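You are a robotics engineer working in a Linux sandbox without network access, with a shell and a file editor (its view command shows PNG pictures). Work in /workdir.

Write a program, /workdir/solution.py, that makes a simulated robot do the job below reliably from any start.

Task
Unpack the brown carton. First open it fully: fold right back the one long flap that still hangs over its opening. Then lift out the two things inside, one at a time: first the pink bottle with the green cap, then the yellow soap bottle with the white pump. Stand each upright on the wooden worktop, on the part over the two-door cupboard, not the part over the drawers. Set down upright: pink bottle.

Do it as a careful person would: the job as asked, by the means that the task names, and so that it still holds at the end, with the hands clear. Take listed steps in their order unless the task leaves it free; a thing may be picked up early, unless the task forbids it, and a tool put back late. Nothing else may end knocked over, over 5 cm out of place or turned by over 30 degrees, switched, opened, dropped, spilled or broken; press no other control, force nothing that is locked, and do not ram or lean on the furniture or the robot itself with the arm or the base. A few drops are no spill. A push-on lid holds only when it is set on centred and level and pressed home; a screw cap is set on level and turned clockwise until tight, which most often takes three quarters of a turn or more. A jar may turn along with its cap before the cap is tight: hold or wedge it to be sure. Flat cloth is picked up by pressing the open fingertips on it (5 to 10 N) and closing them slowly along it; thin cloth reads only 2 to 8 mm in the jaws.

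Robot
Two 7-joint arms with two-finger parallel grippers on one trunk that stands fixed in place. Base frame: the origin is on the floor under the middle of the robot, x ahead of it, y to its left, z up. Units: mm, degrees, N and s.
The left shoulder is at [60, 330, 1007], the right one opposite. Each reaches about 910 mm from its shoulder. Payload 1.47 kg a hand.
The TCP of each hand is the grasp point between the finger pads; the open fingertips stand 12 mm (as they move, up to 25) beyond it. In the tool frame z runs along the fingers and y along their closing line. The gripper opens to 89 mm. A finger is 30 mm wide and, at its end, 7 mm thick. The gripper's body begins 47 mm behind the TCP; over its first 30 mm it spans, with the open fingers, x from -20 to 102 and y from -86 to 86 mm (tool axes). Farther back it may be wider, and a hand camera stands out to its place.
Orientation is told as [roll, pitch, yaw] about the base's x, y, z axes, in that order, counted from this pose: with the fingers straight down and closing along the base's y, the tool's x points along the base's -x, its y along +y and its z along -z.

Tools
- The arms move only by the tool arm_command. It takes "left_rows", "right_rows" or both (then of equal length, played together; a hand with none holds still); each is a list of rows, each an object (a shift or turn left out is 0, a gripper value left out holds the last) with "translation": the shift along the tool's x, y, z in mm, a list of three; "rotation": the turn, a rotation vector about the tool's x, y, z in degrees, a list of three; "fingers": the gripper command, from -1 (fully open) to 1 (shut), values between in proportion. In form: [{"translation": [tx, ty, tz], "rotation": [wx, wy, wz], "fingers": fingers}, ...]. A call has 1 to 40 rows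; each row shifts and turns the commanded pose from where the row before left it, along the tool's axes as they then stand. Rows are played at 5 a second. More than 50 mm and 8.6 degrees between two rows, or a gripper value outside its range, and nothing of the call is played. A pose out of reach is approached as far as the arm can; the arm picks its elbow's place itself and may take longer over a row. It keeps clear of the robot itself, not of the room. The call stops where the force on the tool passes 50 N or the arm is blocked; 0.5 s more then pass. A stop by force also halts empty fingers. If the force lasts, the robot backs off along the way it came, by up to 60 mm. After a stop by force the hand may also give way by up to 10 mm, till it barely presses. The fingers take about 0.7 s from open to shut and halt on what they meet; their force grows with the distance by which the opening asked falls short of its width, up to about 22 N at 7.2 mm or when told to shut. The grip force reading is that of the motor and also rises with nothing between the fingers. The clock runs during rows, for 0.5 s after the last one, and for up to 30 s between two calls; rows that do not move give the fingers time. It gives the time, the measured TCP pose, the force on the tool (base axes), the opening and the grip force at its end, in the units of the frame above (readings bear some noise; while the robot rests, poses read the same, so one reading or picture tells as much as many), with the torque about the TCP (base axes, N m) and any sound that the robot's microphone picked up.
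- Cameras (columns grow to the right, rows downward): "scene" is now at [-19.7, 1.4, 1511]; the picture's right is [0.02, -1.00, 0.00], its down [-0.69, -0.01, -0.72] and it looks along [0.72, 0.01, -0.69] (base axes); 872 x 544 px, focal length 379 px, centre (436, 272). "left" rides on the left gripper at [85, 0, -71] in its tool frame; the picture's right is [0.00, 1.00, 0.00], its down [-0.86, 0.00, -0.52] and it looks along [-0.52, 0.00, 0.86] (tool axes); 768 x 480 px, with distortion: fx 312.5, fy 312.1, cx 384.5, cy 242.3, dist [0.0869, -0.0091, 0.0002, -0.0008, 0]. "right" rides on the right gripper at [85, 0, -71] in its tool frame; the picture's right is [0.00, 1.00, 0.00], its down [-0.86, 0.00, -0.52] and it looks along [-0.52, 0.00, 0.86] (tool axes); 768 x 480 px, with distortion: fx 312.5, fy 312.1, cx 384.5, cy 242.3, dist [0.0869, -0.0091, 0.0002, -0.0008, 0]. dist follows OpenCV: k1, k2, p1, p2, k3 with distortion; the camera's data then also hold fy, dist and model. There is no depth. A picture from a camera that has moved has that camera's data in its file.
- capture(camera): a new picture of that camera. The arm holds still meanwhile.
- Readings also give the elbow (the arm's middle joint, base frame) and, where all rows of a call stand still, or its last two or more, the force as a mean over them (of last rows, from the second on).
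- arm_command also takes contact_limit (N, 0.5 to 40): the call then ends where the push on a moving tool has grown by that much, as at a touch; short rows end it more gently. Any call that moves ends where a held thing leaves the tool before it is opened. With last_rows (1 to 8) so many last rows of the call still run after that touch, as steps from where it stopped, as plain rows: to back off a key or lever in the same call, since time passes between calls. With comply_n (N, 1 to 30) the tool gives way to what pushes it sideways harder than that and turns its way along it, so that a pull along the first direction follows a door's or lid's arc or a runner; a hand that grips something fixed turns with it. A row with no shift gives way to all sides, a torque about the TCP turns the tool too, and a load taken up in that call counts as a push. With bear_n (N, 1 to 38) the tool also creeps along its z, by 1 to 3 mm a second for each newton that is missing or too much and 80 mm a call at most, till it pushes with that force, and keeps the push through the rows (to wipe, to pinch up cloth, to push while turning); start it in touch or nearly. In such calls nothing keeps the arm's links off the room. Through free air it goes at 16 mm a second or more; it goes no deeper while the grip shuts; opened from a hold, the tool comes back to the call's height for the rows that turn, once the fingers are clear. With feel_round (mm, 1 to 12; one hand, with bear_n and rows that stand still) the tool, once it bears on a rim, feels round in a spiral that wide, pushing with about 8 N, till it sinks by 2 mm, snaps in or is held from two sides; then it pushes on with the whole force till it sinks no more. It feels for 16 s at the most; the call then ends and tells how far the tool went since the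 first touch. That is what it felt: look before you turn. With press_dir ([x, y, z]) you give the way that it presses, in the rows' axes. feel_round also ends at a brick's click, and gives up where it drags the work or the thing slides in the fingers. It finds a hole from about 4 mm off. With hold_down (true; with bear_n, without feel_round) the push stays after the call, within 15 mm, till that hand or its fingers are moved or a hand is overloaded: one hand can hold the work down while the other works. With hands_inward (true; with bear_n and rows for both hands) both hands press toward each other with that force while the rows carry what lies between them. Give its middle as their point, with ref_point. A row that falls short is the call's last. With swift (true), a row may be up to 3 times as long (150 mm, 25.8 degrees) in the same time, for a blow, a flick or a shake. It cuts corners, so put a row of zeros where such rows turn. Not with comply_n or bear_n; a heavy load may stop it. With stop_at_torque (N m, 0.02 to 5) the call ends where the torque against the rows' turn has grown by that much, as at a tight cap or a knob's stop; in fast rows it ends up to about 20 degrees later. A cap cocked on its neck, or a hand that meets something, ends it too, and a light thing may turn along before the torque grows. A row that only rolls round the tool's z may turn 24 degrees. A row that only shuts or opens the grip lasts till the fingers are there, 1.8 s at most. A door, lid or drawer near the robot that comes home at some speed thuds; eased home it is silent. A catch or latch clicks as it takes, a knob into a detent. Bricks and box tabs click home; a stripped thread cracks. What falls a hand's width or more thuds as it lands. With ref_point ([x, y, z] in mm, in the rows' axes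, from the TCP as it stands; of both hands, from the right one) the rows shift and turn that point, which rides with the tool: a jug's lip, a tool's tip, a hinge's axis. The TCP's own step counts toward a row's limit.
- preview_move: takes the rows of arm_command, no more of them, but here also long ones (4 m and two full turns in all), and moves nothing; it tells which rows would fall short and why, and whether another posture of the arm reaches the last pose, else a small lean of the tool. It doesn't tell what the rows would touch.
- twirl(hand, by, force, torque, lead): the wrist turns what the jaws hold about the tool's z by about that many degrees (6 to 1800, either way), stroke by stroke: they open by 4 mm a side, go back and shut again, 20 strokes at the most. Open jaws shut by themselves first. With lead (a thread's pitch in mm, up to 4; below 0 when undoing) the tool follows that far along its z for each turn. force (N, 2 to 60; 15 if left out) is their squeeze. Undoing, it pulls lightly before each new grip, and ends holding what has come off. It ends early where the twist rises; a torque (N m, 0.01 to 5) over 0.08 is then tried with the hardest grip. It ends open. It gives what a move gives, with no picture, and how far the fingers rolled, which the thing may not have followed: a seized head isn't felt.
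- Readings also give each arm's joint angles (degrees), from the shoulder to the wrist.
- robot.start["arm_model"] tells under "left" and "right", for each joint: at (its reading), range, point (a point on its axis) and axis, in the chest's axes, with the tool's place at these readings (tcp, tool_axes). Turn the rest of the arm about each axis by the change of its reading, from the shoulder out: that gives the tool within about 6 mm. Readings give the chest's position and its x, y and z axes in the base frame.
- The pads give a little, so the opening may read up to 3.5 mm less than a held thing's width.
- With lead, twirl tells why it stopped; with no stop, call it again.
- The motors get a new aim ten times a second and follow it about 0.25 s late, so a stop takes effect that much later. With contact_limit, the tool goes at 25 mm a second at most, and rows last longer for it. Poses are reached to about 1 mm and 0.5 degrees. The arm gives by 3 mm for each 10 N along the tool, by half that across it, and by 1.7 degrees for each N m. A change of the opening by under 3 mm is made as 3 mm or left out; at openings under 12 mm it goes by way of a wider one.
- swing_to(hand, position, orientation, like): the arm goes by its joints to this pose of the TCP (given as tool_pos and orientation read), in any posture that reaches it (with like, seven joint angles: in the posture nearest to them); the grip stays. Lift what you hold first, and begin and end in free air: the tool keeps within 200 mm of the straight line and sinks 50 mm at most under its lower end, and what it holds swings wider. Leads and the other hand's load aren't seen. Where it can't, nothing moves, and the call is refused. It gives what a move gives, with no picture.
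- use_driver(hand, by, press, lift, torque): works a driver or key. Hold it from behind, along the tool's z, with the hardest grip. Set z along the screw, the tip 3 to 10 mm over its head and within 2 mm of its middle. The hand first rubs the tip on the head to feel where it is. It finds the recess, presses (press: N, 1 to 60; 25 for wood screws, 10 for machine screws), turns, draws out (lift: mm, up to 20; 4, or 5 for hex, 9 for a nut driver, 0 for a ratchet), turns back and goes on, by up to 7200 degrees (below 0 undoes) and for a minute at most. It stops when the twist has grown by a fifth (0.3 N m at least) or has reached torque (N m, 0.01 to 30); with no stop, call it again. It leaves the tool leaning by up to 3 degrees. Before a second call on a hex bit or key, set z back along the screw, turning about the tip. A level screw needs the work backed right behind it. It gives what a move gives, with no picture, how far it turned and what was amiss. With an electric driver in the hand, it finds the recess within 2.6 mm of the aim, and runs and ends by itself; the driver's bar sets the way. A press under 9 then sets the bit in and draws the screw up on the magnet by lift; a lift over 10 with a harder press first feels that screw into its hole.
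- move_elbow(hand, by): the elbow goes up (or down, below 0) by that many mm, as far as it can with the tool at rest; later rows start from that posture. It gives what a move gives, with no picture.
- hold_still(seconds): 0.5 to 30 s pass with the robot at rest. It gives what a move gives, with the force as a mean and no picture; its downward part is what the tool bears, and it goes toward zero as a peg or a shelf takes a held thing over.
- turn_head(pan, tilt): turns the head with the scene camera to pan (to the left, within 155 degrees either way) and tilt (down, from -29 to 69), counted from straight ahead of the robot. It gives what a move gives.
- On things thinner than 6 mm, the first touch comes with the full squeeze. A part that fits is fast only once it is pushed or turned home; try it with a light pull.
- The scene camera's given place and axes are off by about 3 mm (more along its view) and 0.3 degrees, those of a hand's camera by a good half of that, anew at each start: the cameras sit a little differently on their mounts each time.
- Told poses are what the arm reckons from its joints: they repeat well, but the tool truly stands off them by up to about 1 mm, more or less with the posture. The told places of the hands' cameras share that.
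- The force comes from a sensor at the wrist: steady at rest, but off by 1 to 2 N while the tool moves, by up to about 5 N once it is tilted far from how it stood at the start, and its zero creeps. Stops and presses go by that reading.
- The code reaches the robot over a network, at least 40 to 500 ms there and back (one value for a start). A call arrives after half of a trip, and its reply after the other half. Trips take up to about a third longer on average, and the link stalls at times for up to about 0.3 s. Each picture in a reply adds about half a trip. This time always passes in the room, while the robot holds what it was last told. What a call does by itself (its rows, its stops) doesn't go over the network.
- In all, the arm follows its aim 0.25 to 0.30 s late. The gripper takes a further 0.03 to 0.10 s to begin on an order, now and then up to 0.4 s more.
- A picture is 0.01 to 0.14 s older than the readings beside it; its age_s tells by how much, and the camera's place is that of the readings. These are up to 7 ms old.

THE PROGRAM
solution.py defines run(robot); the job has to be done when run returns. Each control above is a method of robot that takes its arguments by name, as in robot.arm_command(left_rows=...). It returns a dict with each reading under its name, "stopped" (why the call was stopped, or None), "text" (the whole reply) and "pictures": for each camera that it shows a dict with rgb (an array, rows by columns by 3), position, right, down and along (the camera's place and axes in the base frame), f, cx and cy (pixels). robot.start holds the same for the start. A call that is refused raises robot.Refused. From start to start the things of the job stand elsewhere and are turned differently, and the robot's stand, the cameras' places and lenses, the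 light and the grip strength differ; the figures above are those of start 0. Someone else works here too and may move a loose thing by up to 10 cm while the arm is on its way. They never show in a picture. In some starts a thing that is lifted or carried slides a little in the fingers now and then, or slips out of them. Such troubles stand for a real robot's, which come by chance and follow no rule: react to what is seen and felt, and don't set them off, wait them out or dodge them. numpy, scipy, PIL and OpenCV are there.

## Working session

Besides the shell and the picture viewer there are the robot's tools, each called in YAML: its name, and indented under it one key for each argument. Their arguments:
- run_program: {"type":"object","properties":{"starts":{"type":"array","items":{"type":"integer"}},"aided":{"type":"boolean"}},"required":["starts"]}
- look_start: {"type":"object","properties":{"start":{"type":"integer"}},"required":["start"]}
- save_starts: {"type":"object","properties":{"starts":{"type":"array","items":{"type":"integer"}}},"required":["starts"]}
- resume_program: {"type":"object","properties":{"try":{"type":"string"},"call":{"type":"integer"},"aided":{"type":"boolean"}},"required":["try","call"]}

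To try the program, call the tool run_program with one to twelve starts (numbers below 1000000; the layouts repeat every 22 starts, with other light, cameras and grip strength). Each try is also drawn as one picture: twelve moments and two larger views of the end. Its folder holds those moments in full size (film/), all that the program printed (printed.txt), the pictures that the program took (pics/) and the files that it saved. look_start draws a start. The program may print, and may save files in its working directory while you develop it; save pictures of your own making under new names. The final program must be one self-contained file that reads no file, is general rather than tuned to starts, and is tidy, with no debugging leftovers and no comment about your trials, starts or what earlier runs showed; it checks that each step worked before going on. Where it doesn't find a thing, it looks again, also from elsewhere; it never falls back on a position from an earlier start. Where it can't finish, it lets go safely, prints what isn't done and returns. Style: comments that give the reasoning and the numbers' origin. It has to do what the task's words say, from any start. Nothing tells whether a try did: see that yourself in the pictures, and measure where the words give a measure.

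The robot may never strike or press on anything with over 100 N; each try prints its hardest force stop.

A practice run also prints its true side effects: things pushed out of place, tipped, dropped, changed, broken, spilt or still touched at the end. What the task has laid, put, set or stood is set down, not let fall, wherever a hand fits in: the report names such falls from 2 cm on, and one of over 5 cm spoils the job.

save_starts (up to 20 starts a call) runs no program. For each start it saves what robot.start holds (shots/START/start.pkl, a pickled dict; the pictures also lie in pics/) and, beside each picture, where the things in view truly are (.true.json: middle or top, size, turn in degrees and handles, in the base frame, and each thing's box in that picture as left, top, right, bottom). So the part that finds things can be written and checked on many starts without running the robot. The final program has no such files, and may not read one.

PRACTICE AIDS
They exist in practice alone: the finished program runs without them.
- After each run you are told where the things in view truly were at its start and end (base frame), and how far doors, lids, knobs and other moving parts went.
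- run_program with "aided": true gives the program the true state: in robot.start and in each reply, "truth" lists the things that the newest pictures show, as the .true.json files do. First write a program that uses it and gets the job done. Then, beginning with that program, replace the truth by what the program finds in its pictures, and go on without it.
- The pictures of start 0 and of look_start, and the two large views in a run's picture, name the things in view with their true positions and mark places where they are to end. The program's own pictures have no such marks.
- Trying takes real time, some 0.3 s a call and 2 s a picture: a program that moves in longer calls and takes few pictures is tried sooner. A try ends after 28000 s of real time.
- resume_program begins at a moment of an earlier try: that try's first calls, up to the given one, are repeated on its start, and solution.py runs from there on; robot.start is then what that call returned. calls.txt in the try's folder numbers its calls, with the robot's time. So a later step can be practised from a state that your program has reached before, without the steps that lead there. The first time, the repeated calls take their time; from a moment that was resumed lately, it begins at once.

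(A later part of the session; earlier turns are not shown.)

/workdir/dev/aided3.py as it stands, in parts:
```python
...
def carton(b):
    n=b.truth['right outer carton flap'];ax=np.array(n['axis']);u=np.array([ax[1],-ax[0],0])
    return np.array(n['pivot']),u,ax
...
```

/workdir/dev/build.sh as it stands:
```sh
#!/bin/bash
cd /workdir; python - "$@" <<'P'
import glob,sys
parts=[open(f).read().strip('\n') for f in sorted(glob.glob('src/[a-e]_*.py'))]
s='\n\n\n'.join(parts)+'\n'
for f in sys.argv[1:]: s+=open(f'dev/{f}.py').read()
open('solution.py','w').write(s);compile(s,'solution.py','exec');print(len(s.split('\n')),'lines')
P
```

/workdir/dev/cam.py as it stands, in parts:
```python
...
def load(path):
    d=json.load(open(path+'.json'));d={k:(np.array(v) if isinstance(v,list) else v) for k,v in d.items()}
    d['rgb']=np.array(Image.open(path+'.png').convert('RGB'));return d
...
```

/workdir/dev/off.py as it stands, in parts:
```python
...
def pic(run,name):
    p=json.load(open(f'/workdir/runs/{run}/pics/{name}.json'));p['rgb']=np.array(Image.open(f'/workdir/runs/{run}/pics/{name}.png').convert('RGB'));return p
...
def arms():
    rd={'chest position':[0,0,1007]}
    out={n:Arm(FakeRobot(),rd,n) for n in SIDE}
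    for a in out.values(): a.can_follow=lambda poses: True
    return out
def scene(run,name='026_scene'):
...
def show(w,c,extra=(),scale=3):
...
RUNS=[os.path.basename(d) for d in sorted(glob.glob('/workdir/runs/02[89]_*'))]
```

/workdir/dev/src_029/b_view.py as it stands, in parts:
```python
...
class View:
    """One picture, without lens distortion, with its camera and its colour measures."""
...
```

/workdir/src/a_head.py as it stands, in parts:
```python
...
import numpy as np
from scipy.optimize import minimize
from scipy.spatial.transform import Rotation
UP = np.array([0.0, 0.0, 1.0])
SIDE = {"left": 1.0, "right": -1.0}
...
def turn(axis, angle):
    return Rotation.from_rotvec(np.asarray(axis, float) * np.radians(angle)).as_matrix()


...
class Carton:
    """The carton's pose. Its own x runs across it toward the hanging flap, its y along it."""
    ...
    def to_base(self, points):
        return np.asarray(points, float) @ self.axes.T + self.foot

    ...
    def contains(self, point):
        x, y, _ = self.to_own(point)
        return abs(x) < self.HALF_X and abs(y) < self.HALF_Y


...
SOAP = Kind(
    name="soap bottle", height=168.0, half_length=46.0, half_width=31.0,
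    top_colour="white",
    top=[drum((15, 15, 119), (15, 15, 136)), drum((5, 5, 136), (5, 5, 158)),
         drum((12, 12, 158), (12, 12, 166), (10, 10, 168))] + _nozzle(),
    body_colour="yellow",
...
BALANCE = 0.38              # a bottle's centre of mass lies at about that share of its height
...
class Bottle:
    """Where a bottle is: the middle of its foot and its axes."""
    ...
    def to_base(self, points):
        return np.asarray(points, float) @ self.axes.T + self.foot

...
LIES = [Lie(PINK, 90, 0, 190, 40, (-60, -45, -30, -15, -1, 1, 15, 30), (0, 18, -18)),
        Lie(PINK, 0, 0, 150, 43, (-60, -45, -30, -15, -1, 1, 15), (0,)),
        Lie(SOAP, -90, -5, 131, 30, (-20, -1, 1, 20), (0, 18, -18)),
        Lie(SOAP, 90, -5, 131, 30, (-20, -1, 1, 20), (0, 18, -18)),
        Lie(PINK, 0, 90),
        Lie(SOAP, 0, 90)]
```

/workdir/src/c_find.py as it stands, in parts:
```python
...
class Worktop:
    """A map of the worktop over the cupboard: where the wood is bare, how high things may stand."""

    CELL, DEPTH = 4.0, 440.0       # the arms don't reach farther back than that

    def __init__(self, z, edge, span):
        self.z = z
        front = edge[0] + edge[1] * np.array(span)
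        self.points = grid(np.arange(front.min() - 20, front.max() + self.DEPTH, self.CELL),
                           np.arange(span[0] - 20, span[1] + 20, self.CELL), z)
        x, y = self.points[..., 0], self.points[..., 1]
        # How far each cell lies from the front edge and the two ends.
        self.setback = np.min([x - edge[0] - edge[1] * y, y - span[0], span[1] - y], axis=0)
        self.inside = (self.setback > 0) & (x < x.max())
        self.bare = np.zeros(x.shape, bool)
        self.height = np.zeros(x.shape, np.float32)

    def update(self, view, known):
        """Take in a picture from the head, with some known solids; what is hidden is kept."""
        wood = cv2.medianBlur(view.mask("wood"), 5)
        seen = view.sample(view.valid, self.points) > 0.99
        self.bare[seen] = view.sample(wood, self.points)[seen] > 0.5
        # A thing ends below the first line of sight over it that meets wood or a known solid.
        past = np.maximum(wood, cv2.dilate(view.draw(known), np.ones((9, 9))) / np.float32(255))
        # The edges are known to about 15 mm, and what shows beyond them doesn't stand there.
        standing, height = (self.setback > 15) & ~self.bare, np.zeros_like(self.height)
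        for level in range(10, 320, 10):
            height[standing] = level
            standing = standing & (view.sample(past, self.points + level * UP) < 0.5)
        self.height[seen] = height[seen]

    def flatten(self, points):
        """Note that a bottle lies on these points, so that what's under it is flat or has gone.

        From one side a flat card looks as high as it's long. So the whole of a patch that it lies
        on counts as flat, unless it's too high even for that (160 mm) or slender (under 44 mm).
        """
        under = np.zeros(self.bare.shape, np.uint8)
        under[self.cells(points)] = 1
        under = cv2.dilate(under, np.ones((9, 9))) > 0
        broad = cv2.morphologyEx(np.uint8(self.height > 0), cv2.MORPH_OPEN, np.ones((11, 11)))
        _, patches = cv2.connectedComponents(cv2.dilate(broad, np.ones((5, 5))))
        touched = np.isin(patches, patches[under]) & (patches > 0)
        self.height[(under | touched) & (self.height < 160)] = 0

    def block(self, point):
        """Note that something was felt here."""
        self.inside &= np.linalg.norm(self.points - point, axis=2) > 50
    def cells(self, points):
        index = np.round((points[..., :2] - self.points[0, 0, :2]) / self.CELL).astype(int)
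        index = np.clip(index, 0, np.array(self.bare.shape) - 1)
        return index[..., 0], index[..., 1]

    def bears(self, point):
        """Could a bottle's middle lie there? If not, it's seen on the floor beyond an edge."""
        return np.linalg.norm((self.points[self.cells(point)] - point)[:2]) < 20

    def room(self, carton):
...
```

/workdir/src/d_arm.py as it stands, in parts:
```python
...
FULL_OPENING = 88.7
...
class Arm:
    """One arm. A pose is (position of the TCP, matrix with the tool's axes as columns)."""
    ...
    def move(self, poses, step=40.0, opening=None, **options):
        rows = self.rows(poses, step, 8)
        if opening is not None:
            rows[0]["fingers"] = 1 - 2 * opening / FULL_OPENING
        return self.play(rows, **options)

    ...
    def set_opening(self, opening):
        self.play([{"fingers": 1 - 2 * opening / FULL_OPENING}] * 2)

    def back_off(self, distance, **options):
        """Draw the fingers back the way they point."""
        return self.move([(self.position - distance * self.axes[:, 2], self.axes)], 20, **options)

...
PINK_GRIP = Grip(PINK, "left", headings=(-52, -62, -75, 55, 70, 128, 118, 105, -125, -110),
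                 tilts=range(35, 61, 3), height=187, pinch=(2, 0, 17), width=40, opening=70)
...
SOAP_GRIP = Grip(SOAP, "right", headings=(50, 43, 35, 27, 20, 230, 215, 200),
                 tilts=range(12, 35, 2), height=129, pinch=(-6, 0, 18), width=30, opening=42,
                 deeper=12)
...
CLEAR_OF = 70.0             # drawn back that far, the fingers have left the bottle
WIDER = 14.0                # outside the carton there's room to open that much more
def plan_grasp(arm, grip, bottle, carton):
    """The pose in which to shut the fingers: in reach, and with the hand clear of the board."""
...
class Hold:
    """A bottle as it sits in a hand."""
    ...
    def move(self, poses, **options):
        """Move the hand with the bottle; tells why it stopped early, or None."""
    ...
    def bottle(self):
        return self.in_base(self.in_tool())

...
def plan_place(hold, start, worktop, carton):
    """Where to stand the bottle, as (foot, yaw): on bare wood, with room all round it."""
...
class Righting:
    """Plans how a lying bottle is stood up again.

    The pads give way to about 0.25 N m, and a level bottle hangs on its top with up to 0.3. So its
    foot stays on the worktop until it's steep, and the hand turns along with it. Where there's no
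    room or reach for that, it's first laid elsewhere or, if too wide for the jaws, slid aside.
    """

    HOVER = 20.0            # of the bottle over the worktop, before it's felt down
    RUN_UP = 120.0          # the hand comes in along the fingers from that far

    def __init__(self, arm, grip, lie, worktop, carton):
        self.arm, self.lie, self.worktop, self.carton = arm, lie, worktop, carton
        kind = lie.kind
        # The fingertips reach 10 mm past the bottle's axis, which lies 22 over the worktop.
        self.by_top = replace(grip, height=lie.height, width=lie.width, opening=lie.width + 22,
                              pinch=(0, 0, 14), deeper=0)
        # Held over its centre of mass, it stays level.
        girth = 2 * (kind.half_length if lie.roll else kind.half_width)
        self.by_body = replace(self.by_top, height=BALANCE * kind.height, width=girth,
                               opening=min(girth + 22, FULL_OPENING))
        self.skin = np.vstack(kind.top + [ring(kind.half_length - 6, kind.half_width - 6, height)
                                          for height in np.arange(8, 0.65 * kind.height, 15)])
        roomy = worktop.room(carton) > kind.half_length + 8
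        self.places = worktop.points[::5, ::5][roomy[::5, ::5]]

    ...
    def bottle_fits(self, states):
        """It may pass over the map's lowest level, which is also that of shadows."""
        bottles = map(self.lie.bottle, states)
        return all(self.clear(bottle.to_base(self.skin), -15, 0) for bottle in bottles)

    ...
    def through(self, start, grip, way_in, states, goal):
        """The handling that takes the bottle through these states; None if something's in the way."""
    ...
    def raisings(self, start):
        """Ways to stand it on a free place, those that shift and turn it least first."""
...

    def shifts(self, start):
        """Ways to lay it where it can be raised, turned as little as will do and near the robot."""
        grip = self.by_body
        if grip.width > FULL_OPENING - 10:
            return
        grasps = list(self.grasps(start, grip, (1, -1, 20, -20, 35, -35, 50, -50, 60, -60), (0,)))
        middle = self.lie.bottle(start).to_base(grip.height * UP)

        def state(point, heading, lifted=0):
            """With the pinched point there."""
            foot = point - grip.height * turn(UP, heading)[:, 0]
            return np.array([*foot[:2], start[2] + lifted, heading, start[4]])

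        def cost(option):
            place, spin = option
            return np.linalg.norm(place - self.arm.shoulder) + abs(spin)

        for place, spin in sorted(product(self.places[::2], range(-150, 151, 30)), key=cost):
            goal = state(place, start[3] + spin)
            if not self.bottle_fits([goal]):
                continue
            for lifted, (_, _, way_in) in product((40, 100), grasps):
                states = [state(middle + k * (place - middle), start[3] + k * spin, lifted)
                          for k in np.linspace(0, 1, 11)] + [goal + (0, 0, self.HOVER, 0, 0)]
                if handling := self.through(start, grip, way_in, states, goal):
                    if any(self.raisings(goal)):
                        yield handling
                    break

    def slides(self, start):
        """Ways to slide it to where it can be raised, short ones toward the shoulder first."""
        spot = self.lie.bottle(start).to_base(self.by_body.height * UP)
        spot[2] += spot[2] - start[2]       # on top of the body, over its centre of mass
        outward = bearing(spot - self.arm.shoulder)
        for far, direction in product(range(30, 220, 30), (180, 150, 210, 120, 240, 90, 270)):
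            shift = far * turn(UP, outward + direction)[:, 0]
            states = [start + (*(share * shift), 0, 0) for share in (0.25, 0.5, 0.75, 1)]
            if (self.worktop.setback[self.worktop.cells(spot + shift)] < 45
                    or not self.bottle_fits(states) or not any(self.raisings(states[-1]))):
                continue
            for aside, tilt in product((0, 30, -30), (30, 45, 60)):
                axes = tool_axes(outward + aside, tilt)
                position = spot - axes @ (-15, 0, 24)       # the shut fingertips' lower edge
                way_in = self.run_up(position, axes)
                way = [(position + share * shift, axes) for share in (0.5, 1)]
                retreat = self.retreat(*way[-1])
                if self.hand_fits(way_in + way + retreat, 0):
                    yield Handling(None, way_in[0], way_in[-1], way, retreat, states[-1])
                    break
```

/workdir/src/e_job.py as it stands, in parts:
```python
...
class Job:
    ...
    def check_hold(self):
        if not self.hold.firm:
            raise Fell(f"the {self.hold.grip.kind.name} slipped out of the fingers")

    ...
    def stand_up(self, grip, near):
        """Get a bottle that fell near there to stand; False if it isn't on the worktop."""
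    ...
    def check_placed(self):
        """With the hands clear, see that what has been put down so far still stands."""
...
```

```bash
cd /workdir && python - <<'P'
def sub(f,a,b):
    s=open(f).read(); assert s.count(a)==1,(f,a,s.count(a)); open(f,'w').write(s.replace(a,b))
sub('src/c_find.py','''        under = np.zeros(self.bare.shape, np.uint8)
        under[self.cells(points)] = 1
        under = cv2.dilate(under, np.ones((9, 9))) > 0
        broad = cv2.morphologyEx(np.uint8(self.height > 0), cv2.MORPH_OPEN, np.ones((11, 11)))
        _, patches = cv2.connectedComponents(cv2.dilate(broad, np.ones((5, 5))))
        touched = np.isin(patches, patches[under]) & (patches > 0)
        self.height[(under | touched) & (self.height < 160)] = 0
''','''        broad = cv2.morphologyEx(np.uint8(self.height > 0), cv2.MORPH_OPEN, np.ones((11, 11)))
        _, patches = cv2.connectedComponents(cv2.dilate(broad, np.ones((7, 7))))
        flat = np.isin(patches, patches[self.cells(points)]) & (patches > 0)
        under = np.zeros(flat.shape, np.uint8)
        under[self.cells(points)] = 1
        self.height[(flat | (cv2.dilate(under, np.ones((9, 9))) > 0)) & (self.height < 160)] = 0
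''')
sub('src/d_arm.py','''        # Held over its centre of mass, it stays level.
        girth = 2 * (kind.half_length if lie.roll else kind.half_width)
        self.by_body = replace(self.by_top, height=BALANCE * kind.height, width=girth,
                               opening=min(girth + 22, FULL_OPENING))
''','''        # Up to 40 mm off its centre of mass, its 3 N turn it with half of what the pads can hold.
        girth = 2 * (kind.half_length if lie.roll else kind.half_width)
        self.by_body = [replace(self.by_top, height=BALANCE * kind.height - off, width=girth,
                                opening=min(girth + 22, FULL_OPENING))
                        for off in (0, 20, 40) if girth < FULL_OPENING - 10]
''')
s=open('src/d_arm.py').read()
i=s.index('    def shifts(self, start):');j=s.index('    def slides(self, start):')
s=s[:i]+'''    def shifts(self, start):
        """Ways to lay it where it can be raised, near the shoulder and turned little first."""
        def state(middle, heading, lifted=0):
            foot = middle - BALANCE * self.lie.kind.height * turn(UP, heading)[:, 0]
            return np.array([*foot[:2], start[2] + lifted, heading, start[4]])

        def cost(option):
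            place, spin = option
            return np.linalg.norm(place - self.arm.shoulder) + abs(spin)

        leans = (1, -1, 20, -20, 35, -35, 50, -50, 60, -60)
        grasps = [(grip, way_in) for grip in self.by_body
                  for _, _, way_in in self.grasps(start, grip, leans, (0,))]
        if not grasps:
            return
        middle = self.lie.bottle(start).to_base(BALANCE * self.lie.kind.height * UP)
        for place, spin in sorted(product(self.places[::2], range(-150, 151, 30)), key=cost):
            goal = state(place, start[3] + spin)
            if not self.bottle_fits([goal]):
                continue
            for lifted, (grip, way_in) in product((40, 100), grasps):
                states = [state(middle + share * (place - middle), start[3] + share * spin, lifted)
                          for share in np.linspace(0, 1, 11)] + [goal + (0, 0, self.HOVER, 0, 0)]
                if handling := self.through(start, grip, way_in, states, goal):
                    if any(self.raisings(goal)):
                        yield handling
                    break

'''+s[j:]
open('src/d_arm.py','w').write(s)
sub('src/d_arm.py','to_base(self.by_body.height * UP)','to_base(BALANCE * self.lie.kind.height * UP)')
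sub('src/d_arm.py','''slide it to where it can be raised, short ones toward the shoulder first."""''','''slide it to where it can be taken, short ones toward the shoulder first."""''')
sub('src/d_arm.py','''                    or not self.bottle_fits(states) or not any(self.raisings(states[-1]))):
''','''                    or not self.bottle_fits(states)
                    or not (any(self.raisings(states[-1])) or any(self.shifts(states[-1])))):
''')
sub('src/d_arm.py',"it's first laid elsewhere or, if too wide for the jaws, slid aside.","it's first laid elsewhere or, failing that too, slid aside.")
P
time OMP_NUM_THREADS=1 OPENBLAS_NUM_THREADS=1 timeout 560 python /tmp/mc.py
cat > /tmp/viz.py <<'P'
exec(open('/workdir/dev/off.py').read())
res=pickle.load(open('/tmp/mc.pkl','rb'));ims=[]
for k,r in zip(range(0,22,2),res):
    v,c,w=scene(RUNS[k])
    for h,q,st,goal in r:
        if q not in 'L': continue
        b,g=LIES[0].bottle(st),LIES[0].bottle(goal)
        ims.append(cv2.resize(show(w,c,[(s,(0,255,0)) for s in b.body+b.top]+[(s,(255,255,0)) for s in g.body+g.top],2),(350,174)))
ims=ims[:24];ims+=[0*ims[0]]*(-len(ims)%4)
Image.fromarray(np.vstack([np.hstack(ims[i:i+4]) for i in range(0,len(ims),4)])).save('/tmp/v.png')
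P
python /tmp/viz.py
```

```text
154 [613. -97.] [738. 158.] L  1s S  1s L  0s L  0s R  0s R  1s R  1s R  0s   #   -  4s L  0s L  1s
156 [661. -95.] [738. 150.] -  2s S  0s S  0s -  0s S  0s R  1s R  1s R  1s   #     #   -  4s L  0s
150 [ 737. -102.] [740. 148.] L  0s S  1s S  0s S  0s R  0s R  0s R  0s L  2s   #     #   S 16s L  1s
158 [656. -48.] [740. 196.] S  1s L  0s L  0s -  0s L  0s R  0s R  1s R  0s   #     #   L  1s S  3s
160 [604. -47.] [744. 242.] S  0s L  0s L  0s R  0s S  0s R  0s R  0s S  1s   #   L  0s L  0s S  1s
152 [665. -47.] [744. 202.] S  2s -  2s S  3s S  0s S  0s R  1s R  1s S  0s   #     #   L  1s L  0s
162 [722.  20.] [728. 265.] L  0s S  1s S  0s L  0s R  0s R  0s R  0s R  0s   #     #     #   -  2s
164 [602. -55.] [732. 235.] L  0s -  0s L  0s R  0s S  0s R  1s R  0s L  0s   #     #   S  1s L  0s
170 [621.   4.] [727. 275.] S  0s S  1s L  0s L  0s R  0s R  0s R  0s S  0s   #     #   L  1s L  2s
166 [730. -77.] [742. 172.] L  0s -  2s S  0s S  0s R  0s R  0s R  1s R  1s   #     #     #   S 15s
168 [687. -55.] [790. 187.] S  2s -  0s S  0s S  0s R  0s R  0s R  1s S  1s   #     #   L  1s L  0s
{0: {'L': 5, 'S': 5, '-': 1}, 30: {'S': 5, '-': 4, 'L': 2}, 60: {'S': 6, 'L': 5}, 90: {'S': 4, 'L': 3, '-': 2, 'R': 2}, 120: {'R': 6, 'S': 4, 'L': 1}, 150: {'R': 11}, 180: {'R': 11}, 210: {'L': 2, 'S': 4, 'R': 5}, 270: {'-': 1, 'L': 1}, 300: {'S': 2, 'L': 6, '-': 1}, 330: {'L': 7, 'S': 3, '-': 1}}
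real	1m1.827s
user	1m48.145s
sys	0m0.199s
```

View /tmp/v.png

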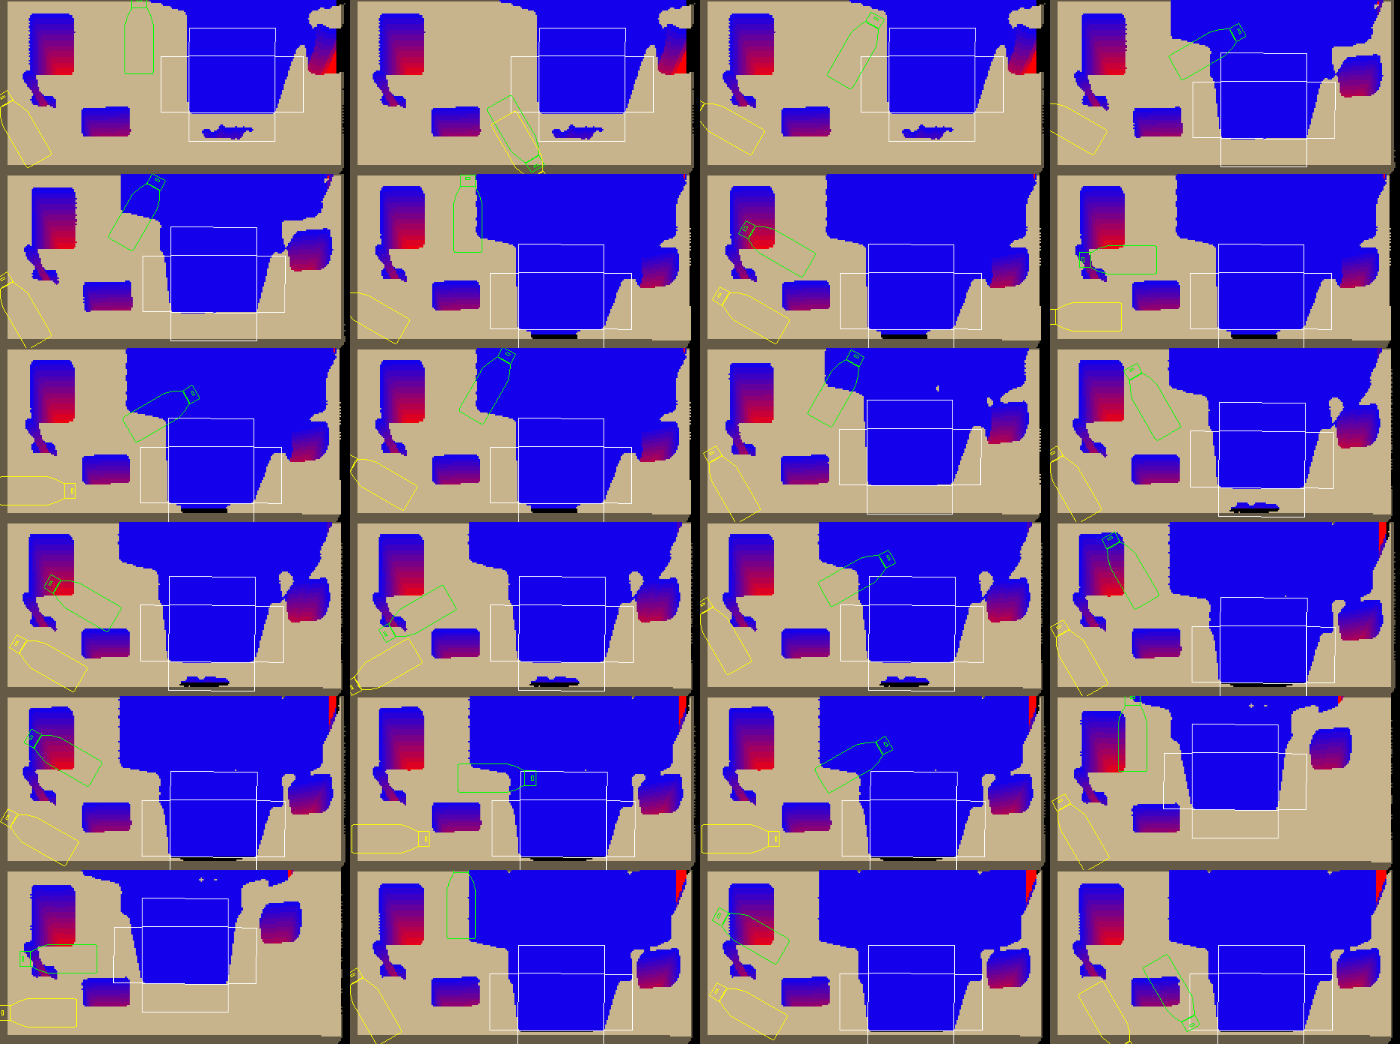

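```bash
cd /workdir && python - <<'P'
def sub(f,a,b):
    s=open(f).read(); assert s.count(a)==1,(f,a,s.count(a)); open(f,'w').write(s.replace(a,b))
sub('src/c_find.py','''    """A map of the worktop over the cupboard: where the wood is bare, how high things may stand."""

    CELL, DEPTH = 4.0, 440.0       # the arms don't reach farther back than that
''','''    """A map of the worktop about the cupboard: where wood is bare, how high things may stand."""

    CELL, DEPTH = 4.0, 440.0       # the arms don't reach farther back than that
    BEYOND = 300.0                 # a hand that works at the cupboard's end sticks out that far
''')
sub('src/c_find.py','''np.arange(span[0] - 20, span[1] + 20, self.CELL), z)
        x, y = self.points[..., 0], self.points[..., 1]
        # How far each cell lies from the front edge and the two ends.
        self.setback = np.min([x - edge[0] - edge[1] * y, y - span[0], span[1] - y], axis=0)
''','''np.arange(span[0] - self.BEYOND, span[1] + self.BEYOND, self.CELL), z)
        x, y = self.points[..., 0], self.points[..., 1]
        # How far each cell lies from the front edge, and from that or the cupboard's two ends.
        self.depth = x - edge[0] - edge[1] * y
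        self.setback = np.min([self.depth, y - span[0], span[1] - y], axis=0)
''')
sub('src/c_find.py','''        standing, height = (self.setback > 15) & ~self.bare, np.zeros_like(self.height)
''','''        standing, height = self.slab(15) & ~self.bare, np.zeros_like(self.height)
''')
sub('src/c_find.py','''    def flatten(self, points):''','''    def slab(self, inset):
        """The cells over the cupboard, and those beyond its ends where the wood goes on."""
        goes_on = self.bare.mean(axis=0, where=(self.depth > 15) & (self.depth < 120)) > 0.7
        return (self.setback > inset) | (self.depth > inset) & goes_on

    def flatten(self, points):''')
P
cat > /tmp/b.py <<'P'
exec(open('/workdir/dev/off.py').read())
ims=[]
for run in RUNS[:24]:
    v,c,w=scene(run)
    im=show(w,c,(),1).copy();im[~w.slab(15)[::-1,::-1],2]=0
    ims.append(cv2.resize(im,(466,145)))
Image.fromarray(np.vstack([np.hstack(ims[i:i+3]) for i in range(0,24,3)])).save('/tmp/v.png')
P
python /tmp/b.py
```

```text
(no output)
```

View /tmp/v.png

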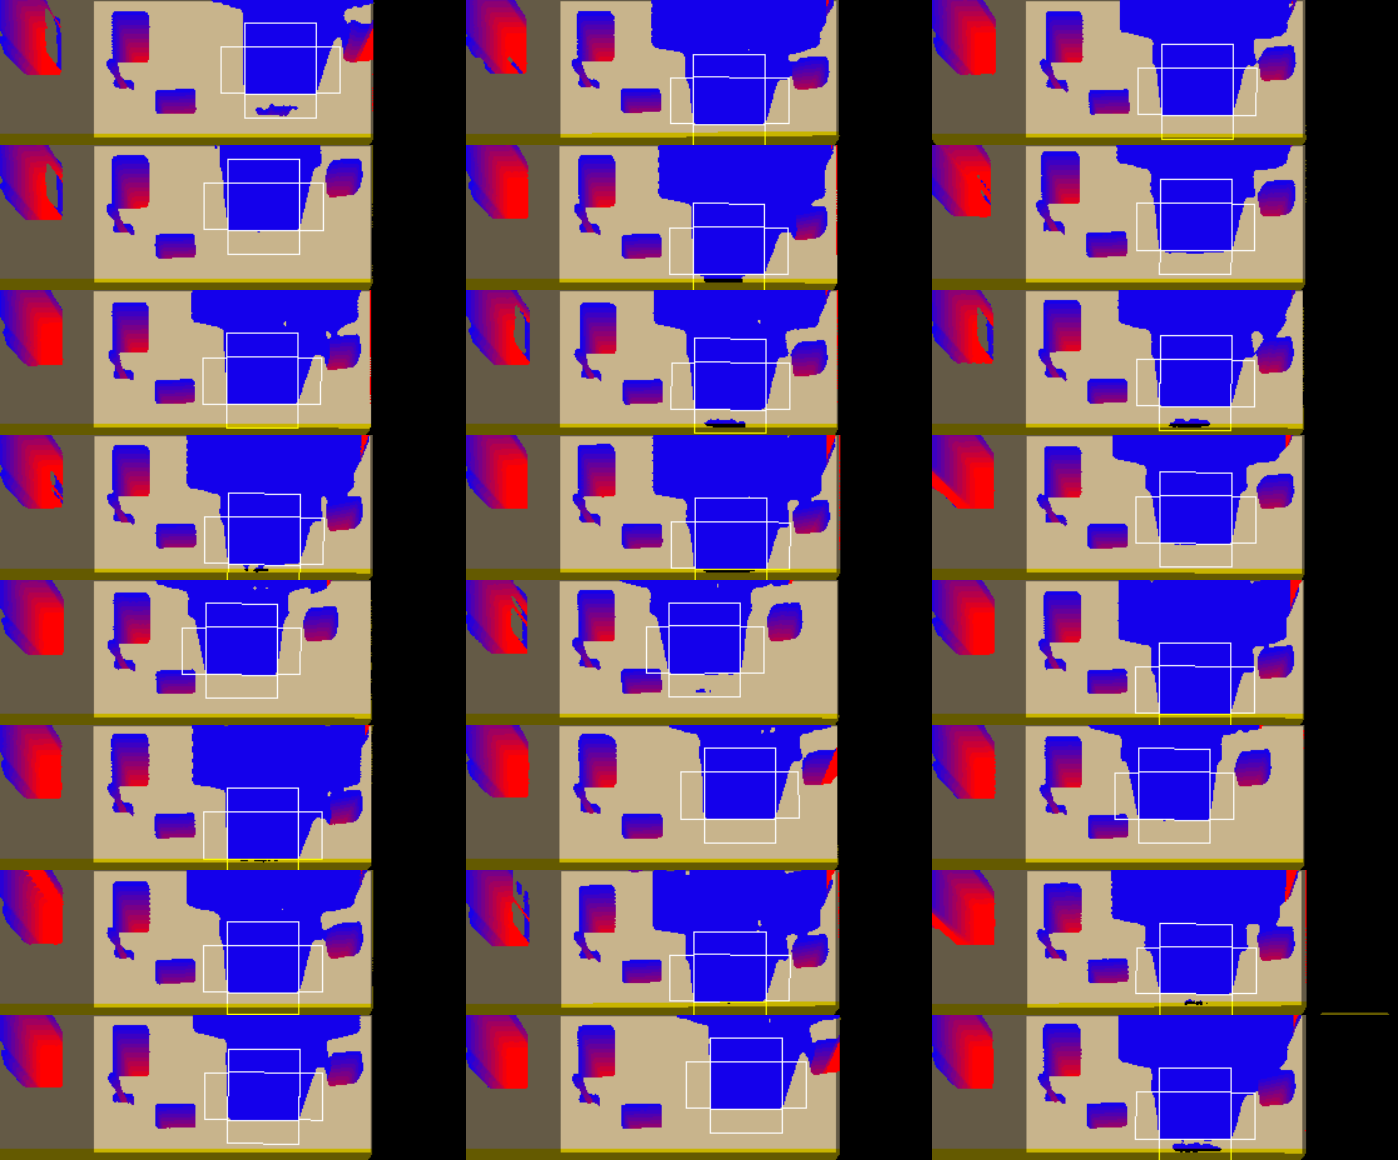

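```bash
cd /workdir && python - <<'P'
def sub(f,a,b):
    s=open(f).read(); assert s.count(a)==1,(f,a,s.count(a)); open(f,'w').write(s.replace(a,b))
sub('src/c_find.py','''        goes_on = self.bare.mean(axis=0, where=(self.depth > 15) & (self.depth < 120)) > 0.7
''','''        wood = self.bare.mean(axis=0, where=(self.depth > 15) & (self.depth < 120)) > 0.7
        goes_on = binary_erosion(wood, iterations=6, border_value=1)
''')
sub('src/a_head.py','from scipy.optimize','from scipy.ndimage import binary_erosion\nfrom scipy.optimize')
sub('src/c_find.py','''        return np.linalg.norm((self.points[self.cells(point)] - point)[:2]) < 20
''','''        cell = self.cells(point)
        return self.slab(-40)[cell] and np.linalg.norm((self.points[cell] - point)[:2]) < 20
''')
P
cat > /tmp/b.py <<'P'
exec(open('/workdir/dev/off.py').read())
for run in RUNS[:24]:
    v,c,w=scene(run)
    print(int((w.height[(w.setback<=15)&(w.points[...,1]<0)]>0).sum()),end=' ')
P
python /tmp/b.py; echo; cat runs/029_start171/calls.txt | sed -n '1,3p;44,60p'; tail -30 runs/031_start171/solution.py
```

```text
0 0 0 0 0 0 0 0 0 0 0 0 0 0 0 0 0 0 0 0 1 0 0 0 
1 2.4 s arm_command
2 6.4 s arm_command
3 8.0 s arm_command
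44 85.8 s arm_command
import numpy as np
def run(robot):
    s = robot.start
    for k in ('time_s','stopped','left_tool_pos','left_orientation','left_force','left_opening','right_tool_pos','right_orientation','right_force','right_opening','sound'):
        if k in s: print(k, s[k])
    print([l for l in s['text'].split('\n') if 'sound' in l or 'heard' in l])
    robot.capture(camera='scene')
```

```bash
cd /workdir && cat > dev/mkresume.py <<'P'
"""mkresume.py TRY pink|soap : writes dev/resume.py, a driver that goes on after a fall"""
exec(open('/workdir/dev/off.py').read())
import zlib,base64
run,kind=sys.argv[1:3]
v,c,w=scene(run)
_,edge,span=pickle.load(open(f'/tmp/off_{run}_026_scene.pkl','rb'))
casts={n:View(pic(run,'000_'+n)).cast for n in SIDE};casts['scene']=v.cast
g={'pink':PINK_GRIP,'soap':SOAP_GRIP}[kind];arm=arms()[g.hand]
b=Bottle(g.kind,c.to_base([0,50*SIDE[g.hand],5]),c.axes)
foot,yaw=plan_place(Hold(arm,g,b,plan_grasp(arm,g,b,c)),b.foot,w,c)
st=dict(casts=casts,carton=[float(x) for x in(c.x,c.y,c.z,c.yaw,c.flap)],edge=[float(x) for x in edge],span=[float(x) for x in span],bare=w.bare.tolist(),height=w.height.tolist(),foot=foot.tolist())
blob=base64.b64encode(zlib.compress(json.dumps(st).encode())).decode()
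open('/workdir/dev/resume.py','w').write(f'''

# ---- dev: go on after a fall ----
def _init(self, robot):
    import json, zlib, base64
    st = json.loads(zlib.decompress(base64.b64decode("{blob}")))
    self.robot, self.readings = robot, dict(robot.start)
    self.readings.setdefault("chest position", [0, 0, 1007]); self.readings.setdefault("head pan, tilt", [0, 42])
    self.arms = {{name: Arm(robot, self.readings, name) for name in SIDE}}
    self.casts, self.head_error, self.carton = st["casts"], np.zeros(3), Carton(*st["carton"])
    self.worktop = Worktop(870, st["edge"], st["span"])
    self.worktop.bare, self.worktop.height = np.array(st["bare"]), np.float32(st["height"])
    self.hold = self.taken_from = None; self.placed = {{}}; self.to_do = ["rest"]; self.foot = np.array(st["foot"])
def _do(self):
    grip = {kind.upper()}_GRIP; arm = self.arms[grip.hand]
    arm.set_opening(grip.opening + WIDER); arm.back_off(CLEAR_OF)
    print("stood up:", self.stand_up(grip, self.foot))
    self.check_placed()
Job.__init__, Job.do = _init, _do
''')
P
python dev/mkresume.py 029_start171 pink && dev/build.sh resume logwrap
```

```text
1752 lines
```

resume_program:
  try: "029_start171"
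  call: 34

```text
start 171: the program ran to its end; ended at 80 s after 10 calls; force stops 0; side effects: conditioner was dropped, not set down; conditioner bottle was let fall 6 cm into its place; picture: runs/032_start171/film.png
truly, at the start (base frame, mm): right outer carton flap middle [743.0, -100.0, 1076.0], turned to 35.0 degrees (shut 0.0, open 170.0); conditioner bottle middle [697.0, -50.0, 972.0], turned 0.0 degrees; hand soap bottle middle [697.0, -150.0, 945.0], turned 0.0 degrees; left outer carton flap middle [583.0, -100.0, 1060.0], turned to 170.0 degrees (shut 0.0, open 170.0); rear inner carton flap middle [697.0, 51.0, 1056.0], turned to 170.0 degrees (shut 0.0, open 170.0); conditioner bottle flip lid middle [697.0, -50.0, 1075.0], turned to -0.0 degrees (shut 0.0, open 150.0)
truly, at the end (base frame, mm): right outer carton flap middle [811.0, -100.0, 1060.0], turned to 170.0 degrees (shut 0.0, open 170.0); conditioner bottle middle [738.0, 134.0, 969.0], turned 5.0 degrees; hand soap bottle middle [697.0, -150.0, 945.0], turned 0.0 degrees; left outer carton flap middle [583.0, -100.0, 1060.0], turned to 170.0 degrees (shut 0.0, open 170.0); front inner carton flap middle [697.0, -251.0, 1056.0], turned to 170.0 degrees (shut 0.0, open 170.0)
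truly, parts that move: right outer carton flap turns from 0 (shut) to 170 (open) degrees: 35 at the start, 35 to 170 on the way, 170 at the end; left outer carton flap turns from 0 (shut) to 170 (open) degrees: 170 at the start, 170 to 170 on the way, 170 at the end; rear inner carton flap turns from 0 (shut) to 170 (open) degrees: 170 at the start, 170 to 170 on the way, 170 at the end; conditioner bottle flip lid turns from 0 (shut) to 150 (open) degrees: -0 at the start, -0 to 0.2 on the way, -0 at the end; soap pump slides from 0 (shut) to 13 (open) mm: -0 at the start, -0 to -0 on the way, -0 at the end; ink pad lid turns from 0 (shut) to 180 (open) degrees: 180 at the start, 180 to 180 on the way, 180 at the end; front inner carton flap turns from 0 (shut) to 170 (open) degrees: 170 at the start, 170 to 170 on the way, 170 at the end
stood up: True
Done: the carton is open and both bottles stand on the worktop over the cupboard.
```

```bash
cd /workdir && cat runs/031_start171/printed.txt; cat runs/031_start171/calls.txt | tail -4; echo; cat runs/032_start171/log.txt | cut -c1-220; cat runs/032_start171/calls.txt | sed -n '30,40p'; sed -n '20,44p' runs/029_start171/calls.txt | tr '\n' '|'
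```

```text
time_s 61.0
stopped stopped in row 10 (left hand): the held thing left the tool; the commanded pose is now the measured one
left_tool_pos [725.8, 156.7, 1257.3]
left_orientation [-1.4, 37.5, 138.9]
left_force [0.1, 0.0, -0.2]
left_opening 0.0
right_tool_pos [330.7, -397.7, 1251.8]
right_orientation [0.3, 29.8, -180.0]
right_force [0.5, 0.1, 0.0]
right_opening 88.9
['heard: thud']
32 57.5 s capture
33 58.0 s capture
34 61.0 s arm_command
35 61.3 s capture

set_opening<_do l 2 t 63.3 [735.3, 154.1, 1140.7] [0.2, 34.9, 140.0] F [-0.2, -0.2, 0.5] op 84.3 q [  9  22   1  72  20  56 -37] 
back_off<_do l 4 t 65.0 [704.6, 179.8, 1198.0] [0.2, 34.8, 140.0] F [-0.2, -0.2, 0.3] op 84.3 q [  7  17   0  70  20  64 -37] 
rest<stand_up l 11 t 68.9 [330.5, 401.2, 1248.4] [0.1, 30.1, 179.7] F [-0.2, -0.2, 0.4] op 84.3 q [ -5 -52  -7 120   0  82 -12] 
head_views<stand_up capture {'camera': 'scene'}
     carton_quality [697.8 -99.1 870.   -0.4 170. ] 0.97 0.00s
search_worktop<stand_up l 12 t 72.7 [698.4, 158.7, 1179.9] [-0.1, 44.8, 165.0] F [0.1, -0.4, 0.3] op 88.9 q [ 4  6 12 96 -2 34  2] 
search_worktop<stand_up capture {'camera': 'left'}
     find_fallen roll 0 [741.8 113.5 870.   -7.6  90. ] 1.53s
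rest<stand_up l 1 t 75.7 [698.3, 159.2, 1190.9] [-0.1, 44.9, 165.1] F [-0.1, -0.3, 0.3] op 88.9 q [ 4  6 12 94 -2 35  2] 
rest<stand_up l 12 t 78.9 [329.5, 401.0, 1248.6] [0.3, 30.4, 179.9] F [0.4, -0.1, -0.1] op 88.9 q [ -5 -53  -8 121   0  82 -12] 
head_views<stand_up capture {'camera': 'scene'}
head_views<check_placed capture {'camera': 'scene'}
     stands True 0.01s
30 55.1 s capture
31 57.3 s arm_command
32 57.5 s capture
33 58.0 s capture
34 61.7 s arm_command
35 63.3 s arm_command
36 65.0 s arm_command
37 68.9 s arm_command
38 69.1 s capture
39 72.7 s arm_command
40 73.0 s capture
20 40.1 s capture|21 40.7 s capture|22 44.7 s arm_command|23 44.9 s capture|24 46.6 s arm_command|25 47.0 s capture|26 51.0 s arm_command|27 52.6 s arm_command|28 52.9 s capture|29 54.8 s arm_command|30 55.1 s capture|31 57.3 s arm_command|32 57.5 s capture|33 58.0 s capture|34 61.0 s arm_command|35 62.2 s arm_command|36 64.1 s arm_command|37 65.7 s arm_command|38 69.5 s arm_command|39 69.8 s capture|40 74.0 s arm_command|41 74.3 s capture|42 80.0 s arm_command|43 84.0 s arm_command|44 85.8 s arm_command|
```

```bash
cd /workdir && rm dev/mkresume.py dev/resume.py && cat > dev/awaytest.py <<'P'


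# ---- dev: topple the pink bottle gently away from the robot once, to exercise the recovery ----
import os
_rng = np.random.default_rng(int.from_bytes(os.urandom(4), 'little'))
_set_down, _dropped = Job.set_down, set()
def _topple(self, foot, yaw):
    hold = self.hold; kind = hold.grip.kind; arm = hold.arm
    if kind is SOAP or kind.name in _dropped or self.carton.contains(foot):
        return _set_down(self, foot, yaw)
    _dropped.add(kind.name)
    if _rng.random() < 0.75:
        yaw = _rng.uniform(45, 95); heading = yaw - 90; tilt = 22; half = kind.half_width
    else:
        yaw = _rng.uniform(5, 35); heading = yaw; tilt = 33; half = kind.half_length
    foot = foot + (-35, 30, 0)
    _set_down(self, foot, yaw)
    pivot = foot + (half - 3) * turn(UP, heading)[:, 0]; ax = turn(UP, heading)[:, 1]
    p, a = arm.position, arm.axes
    arm.move([(pivot + turn(ax, t) @ (p - pivot) + 2 * UP, turn(ax, t) @ a) for t in np.linspace(0, tilt, 6)[1:]])
    arm.set_opening(88)
    print('TESTDROP', kind.name, np.round(foot), round(heading))
    self.readings[arm.name + '_opening'] = 0.0
    self.check_hold()
Job.set_down = _topple
_unpack = Job.unpack
def _only_pink(self, grip):
    if grip is PINK_GRIP: _unpack(self, grip)
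Job.unpack = _only_pink
P
dev/build.sh awaytest logwrap
```

```text
1762 lines
```

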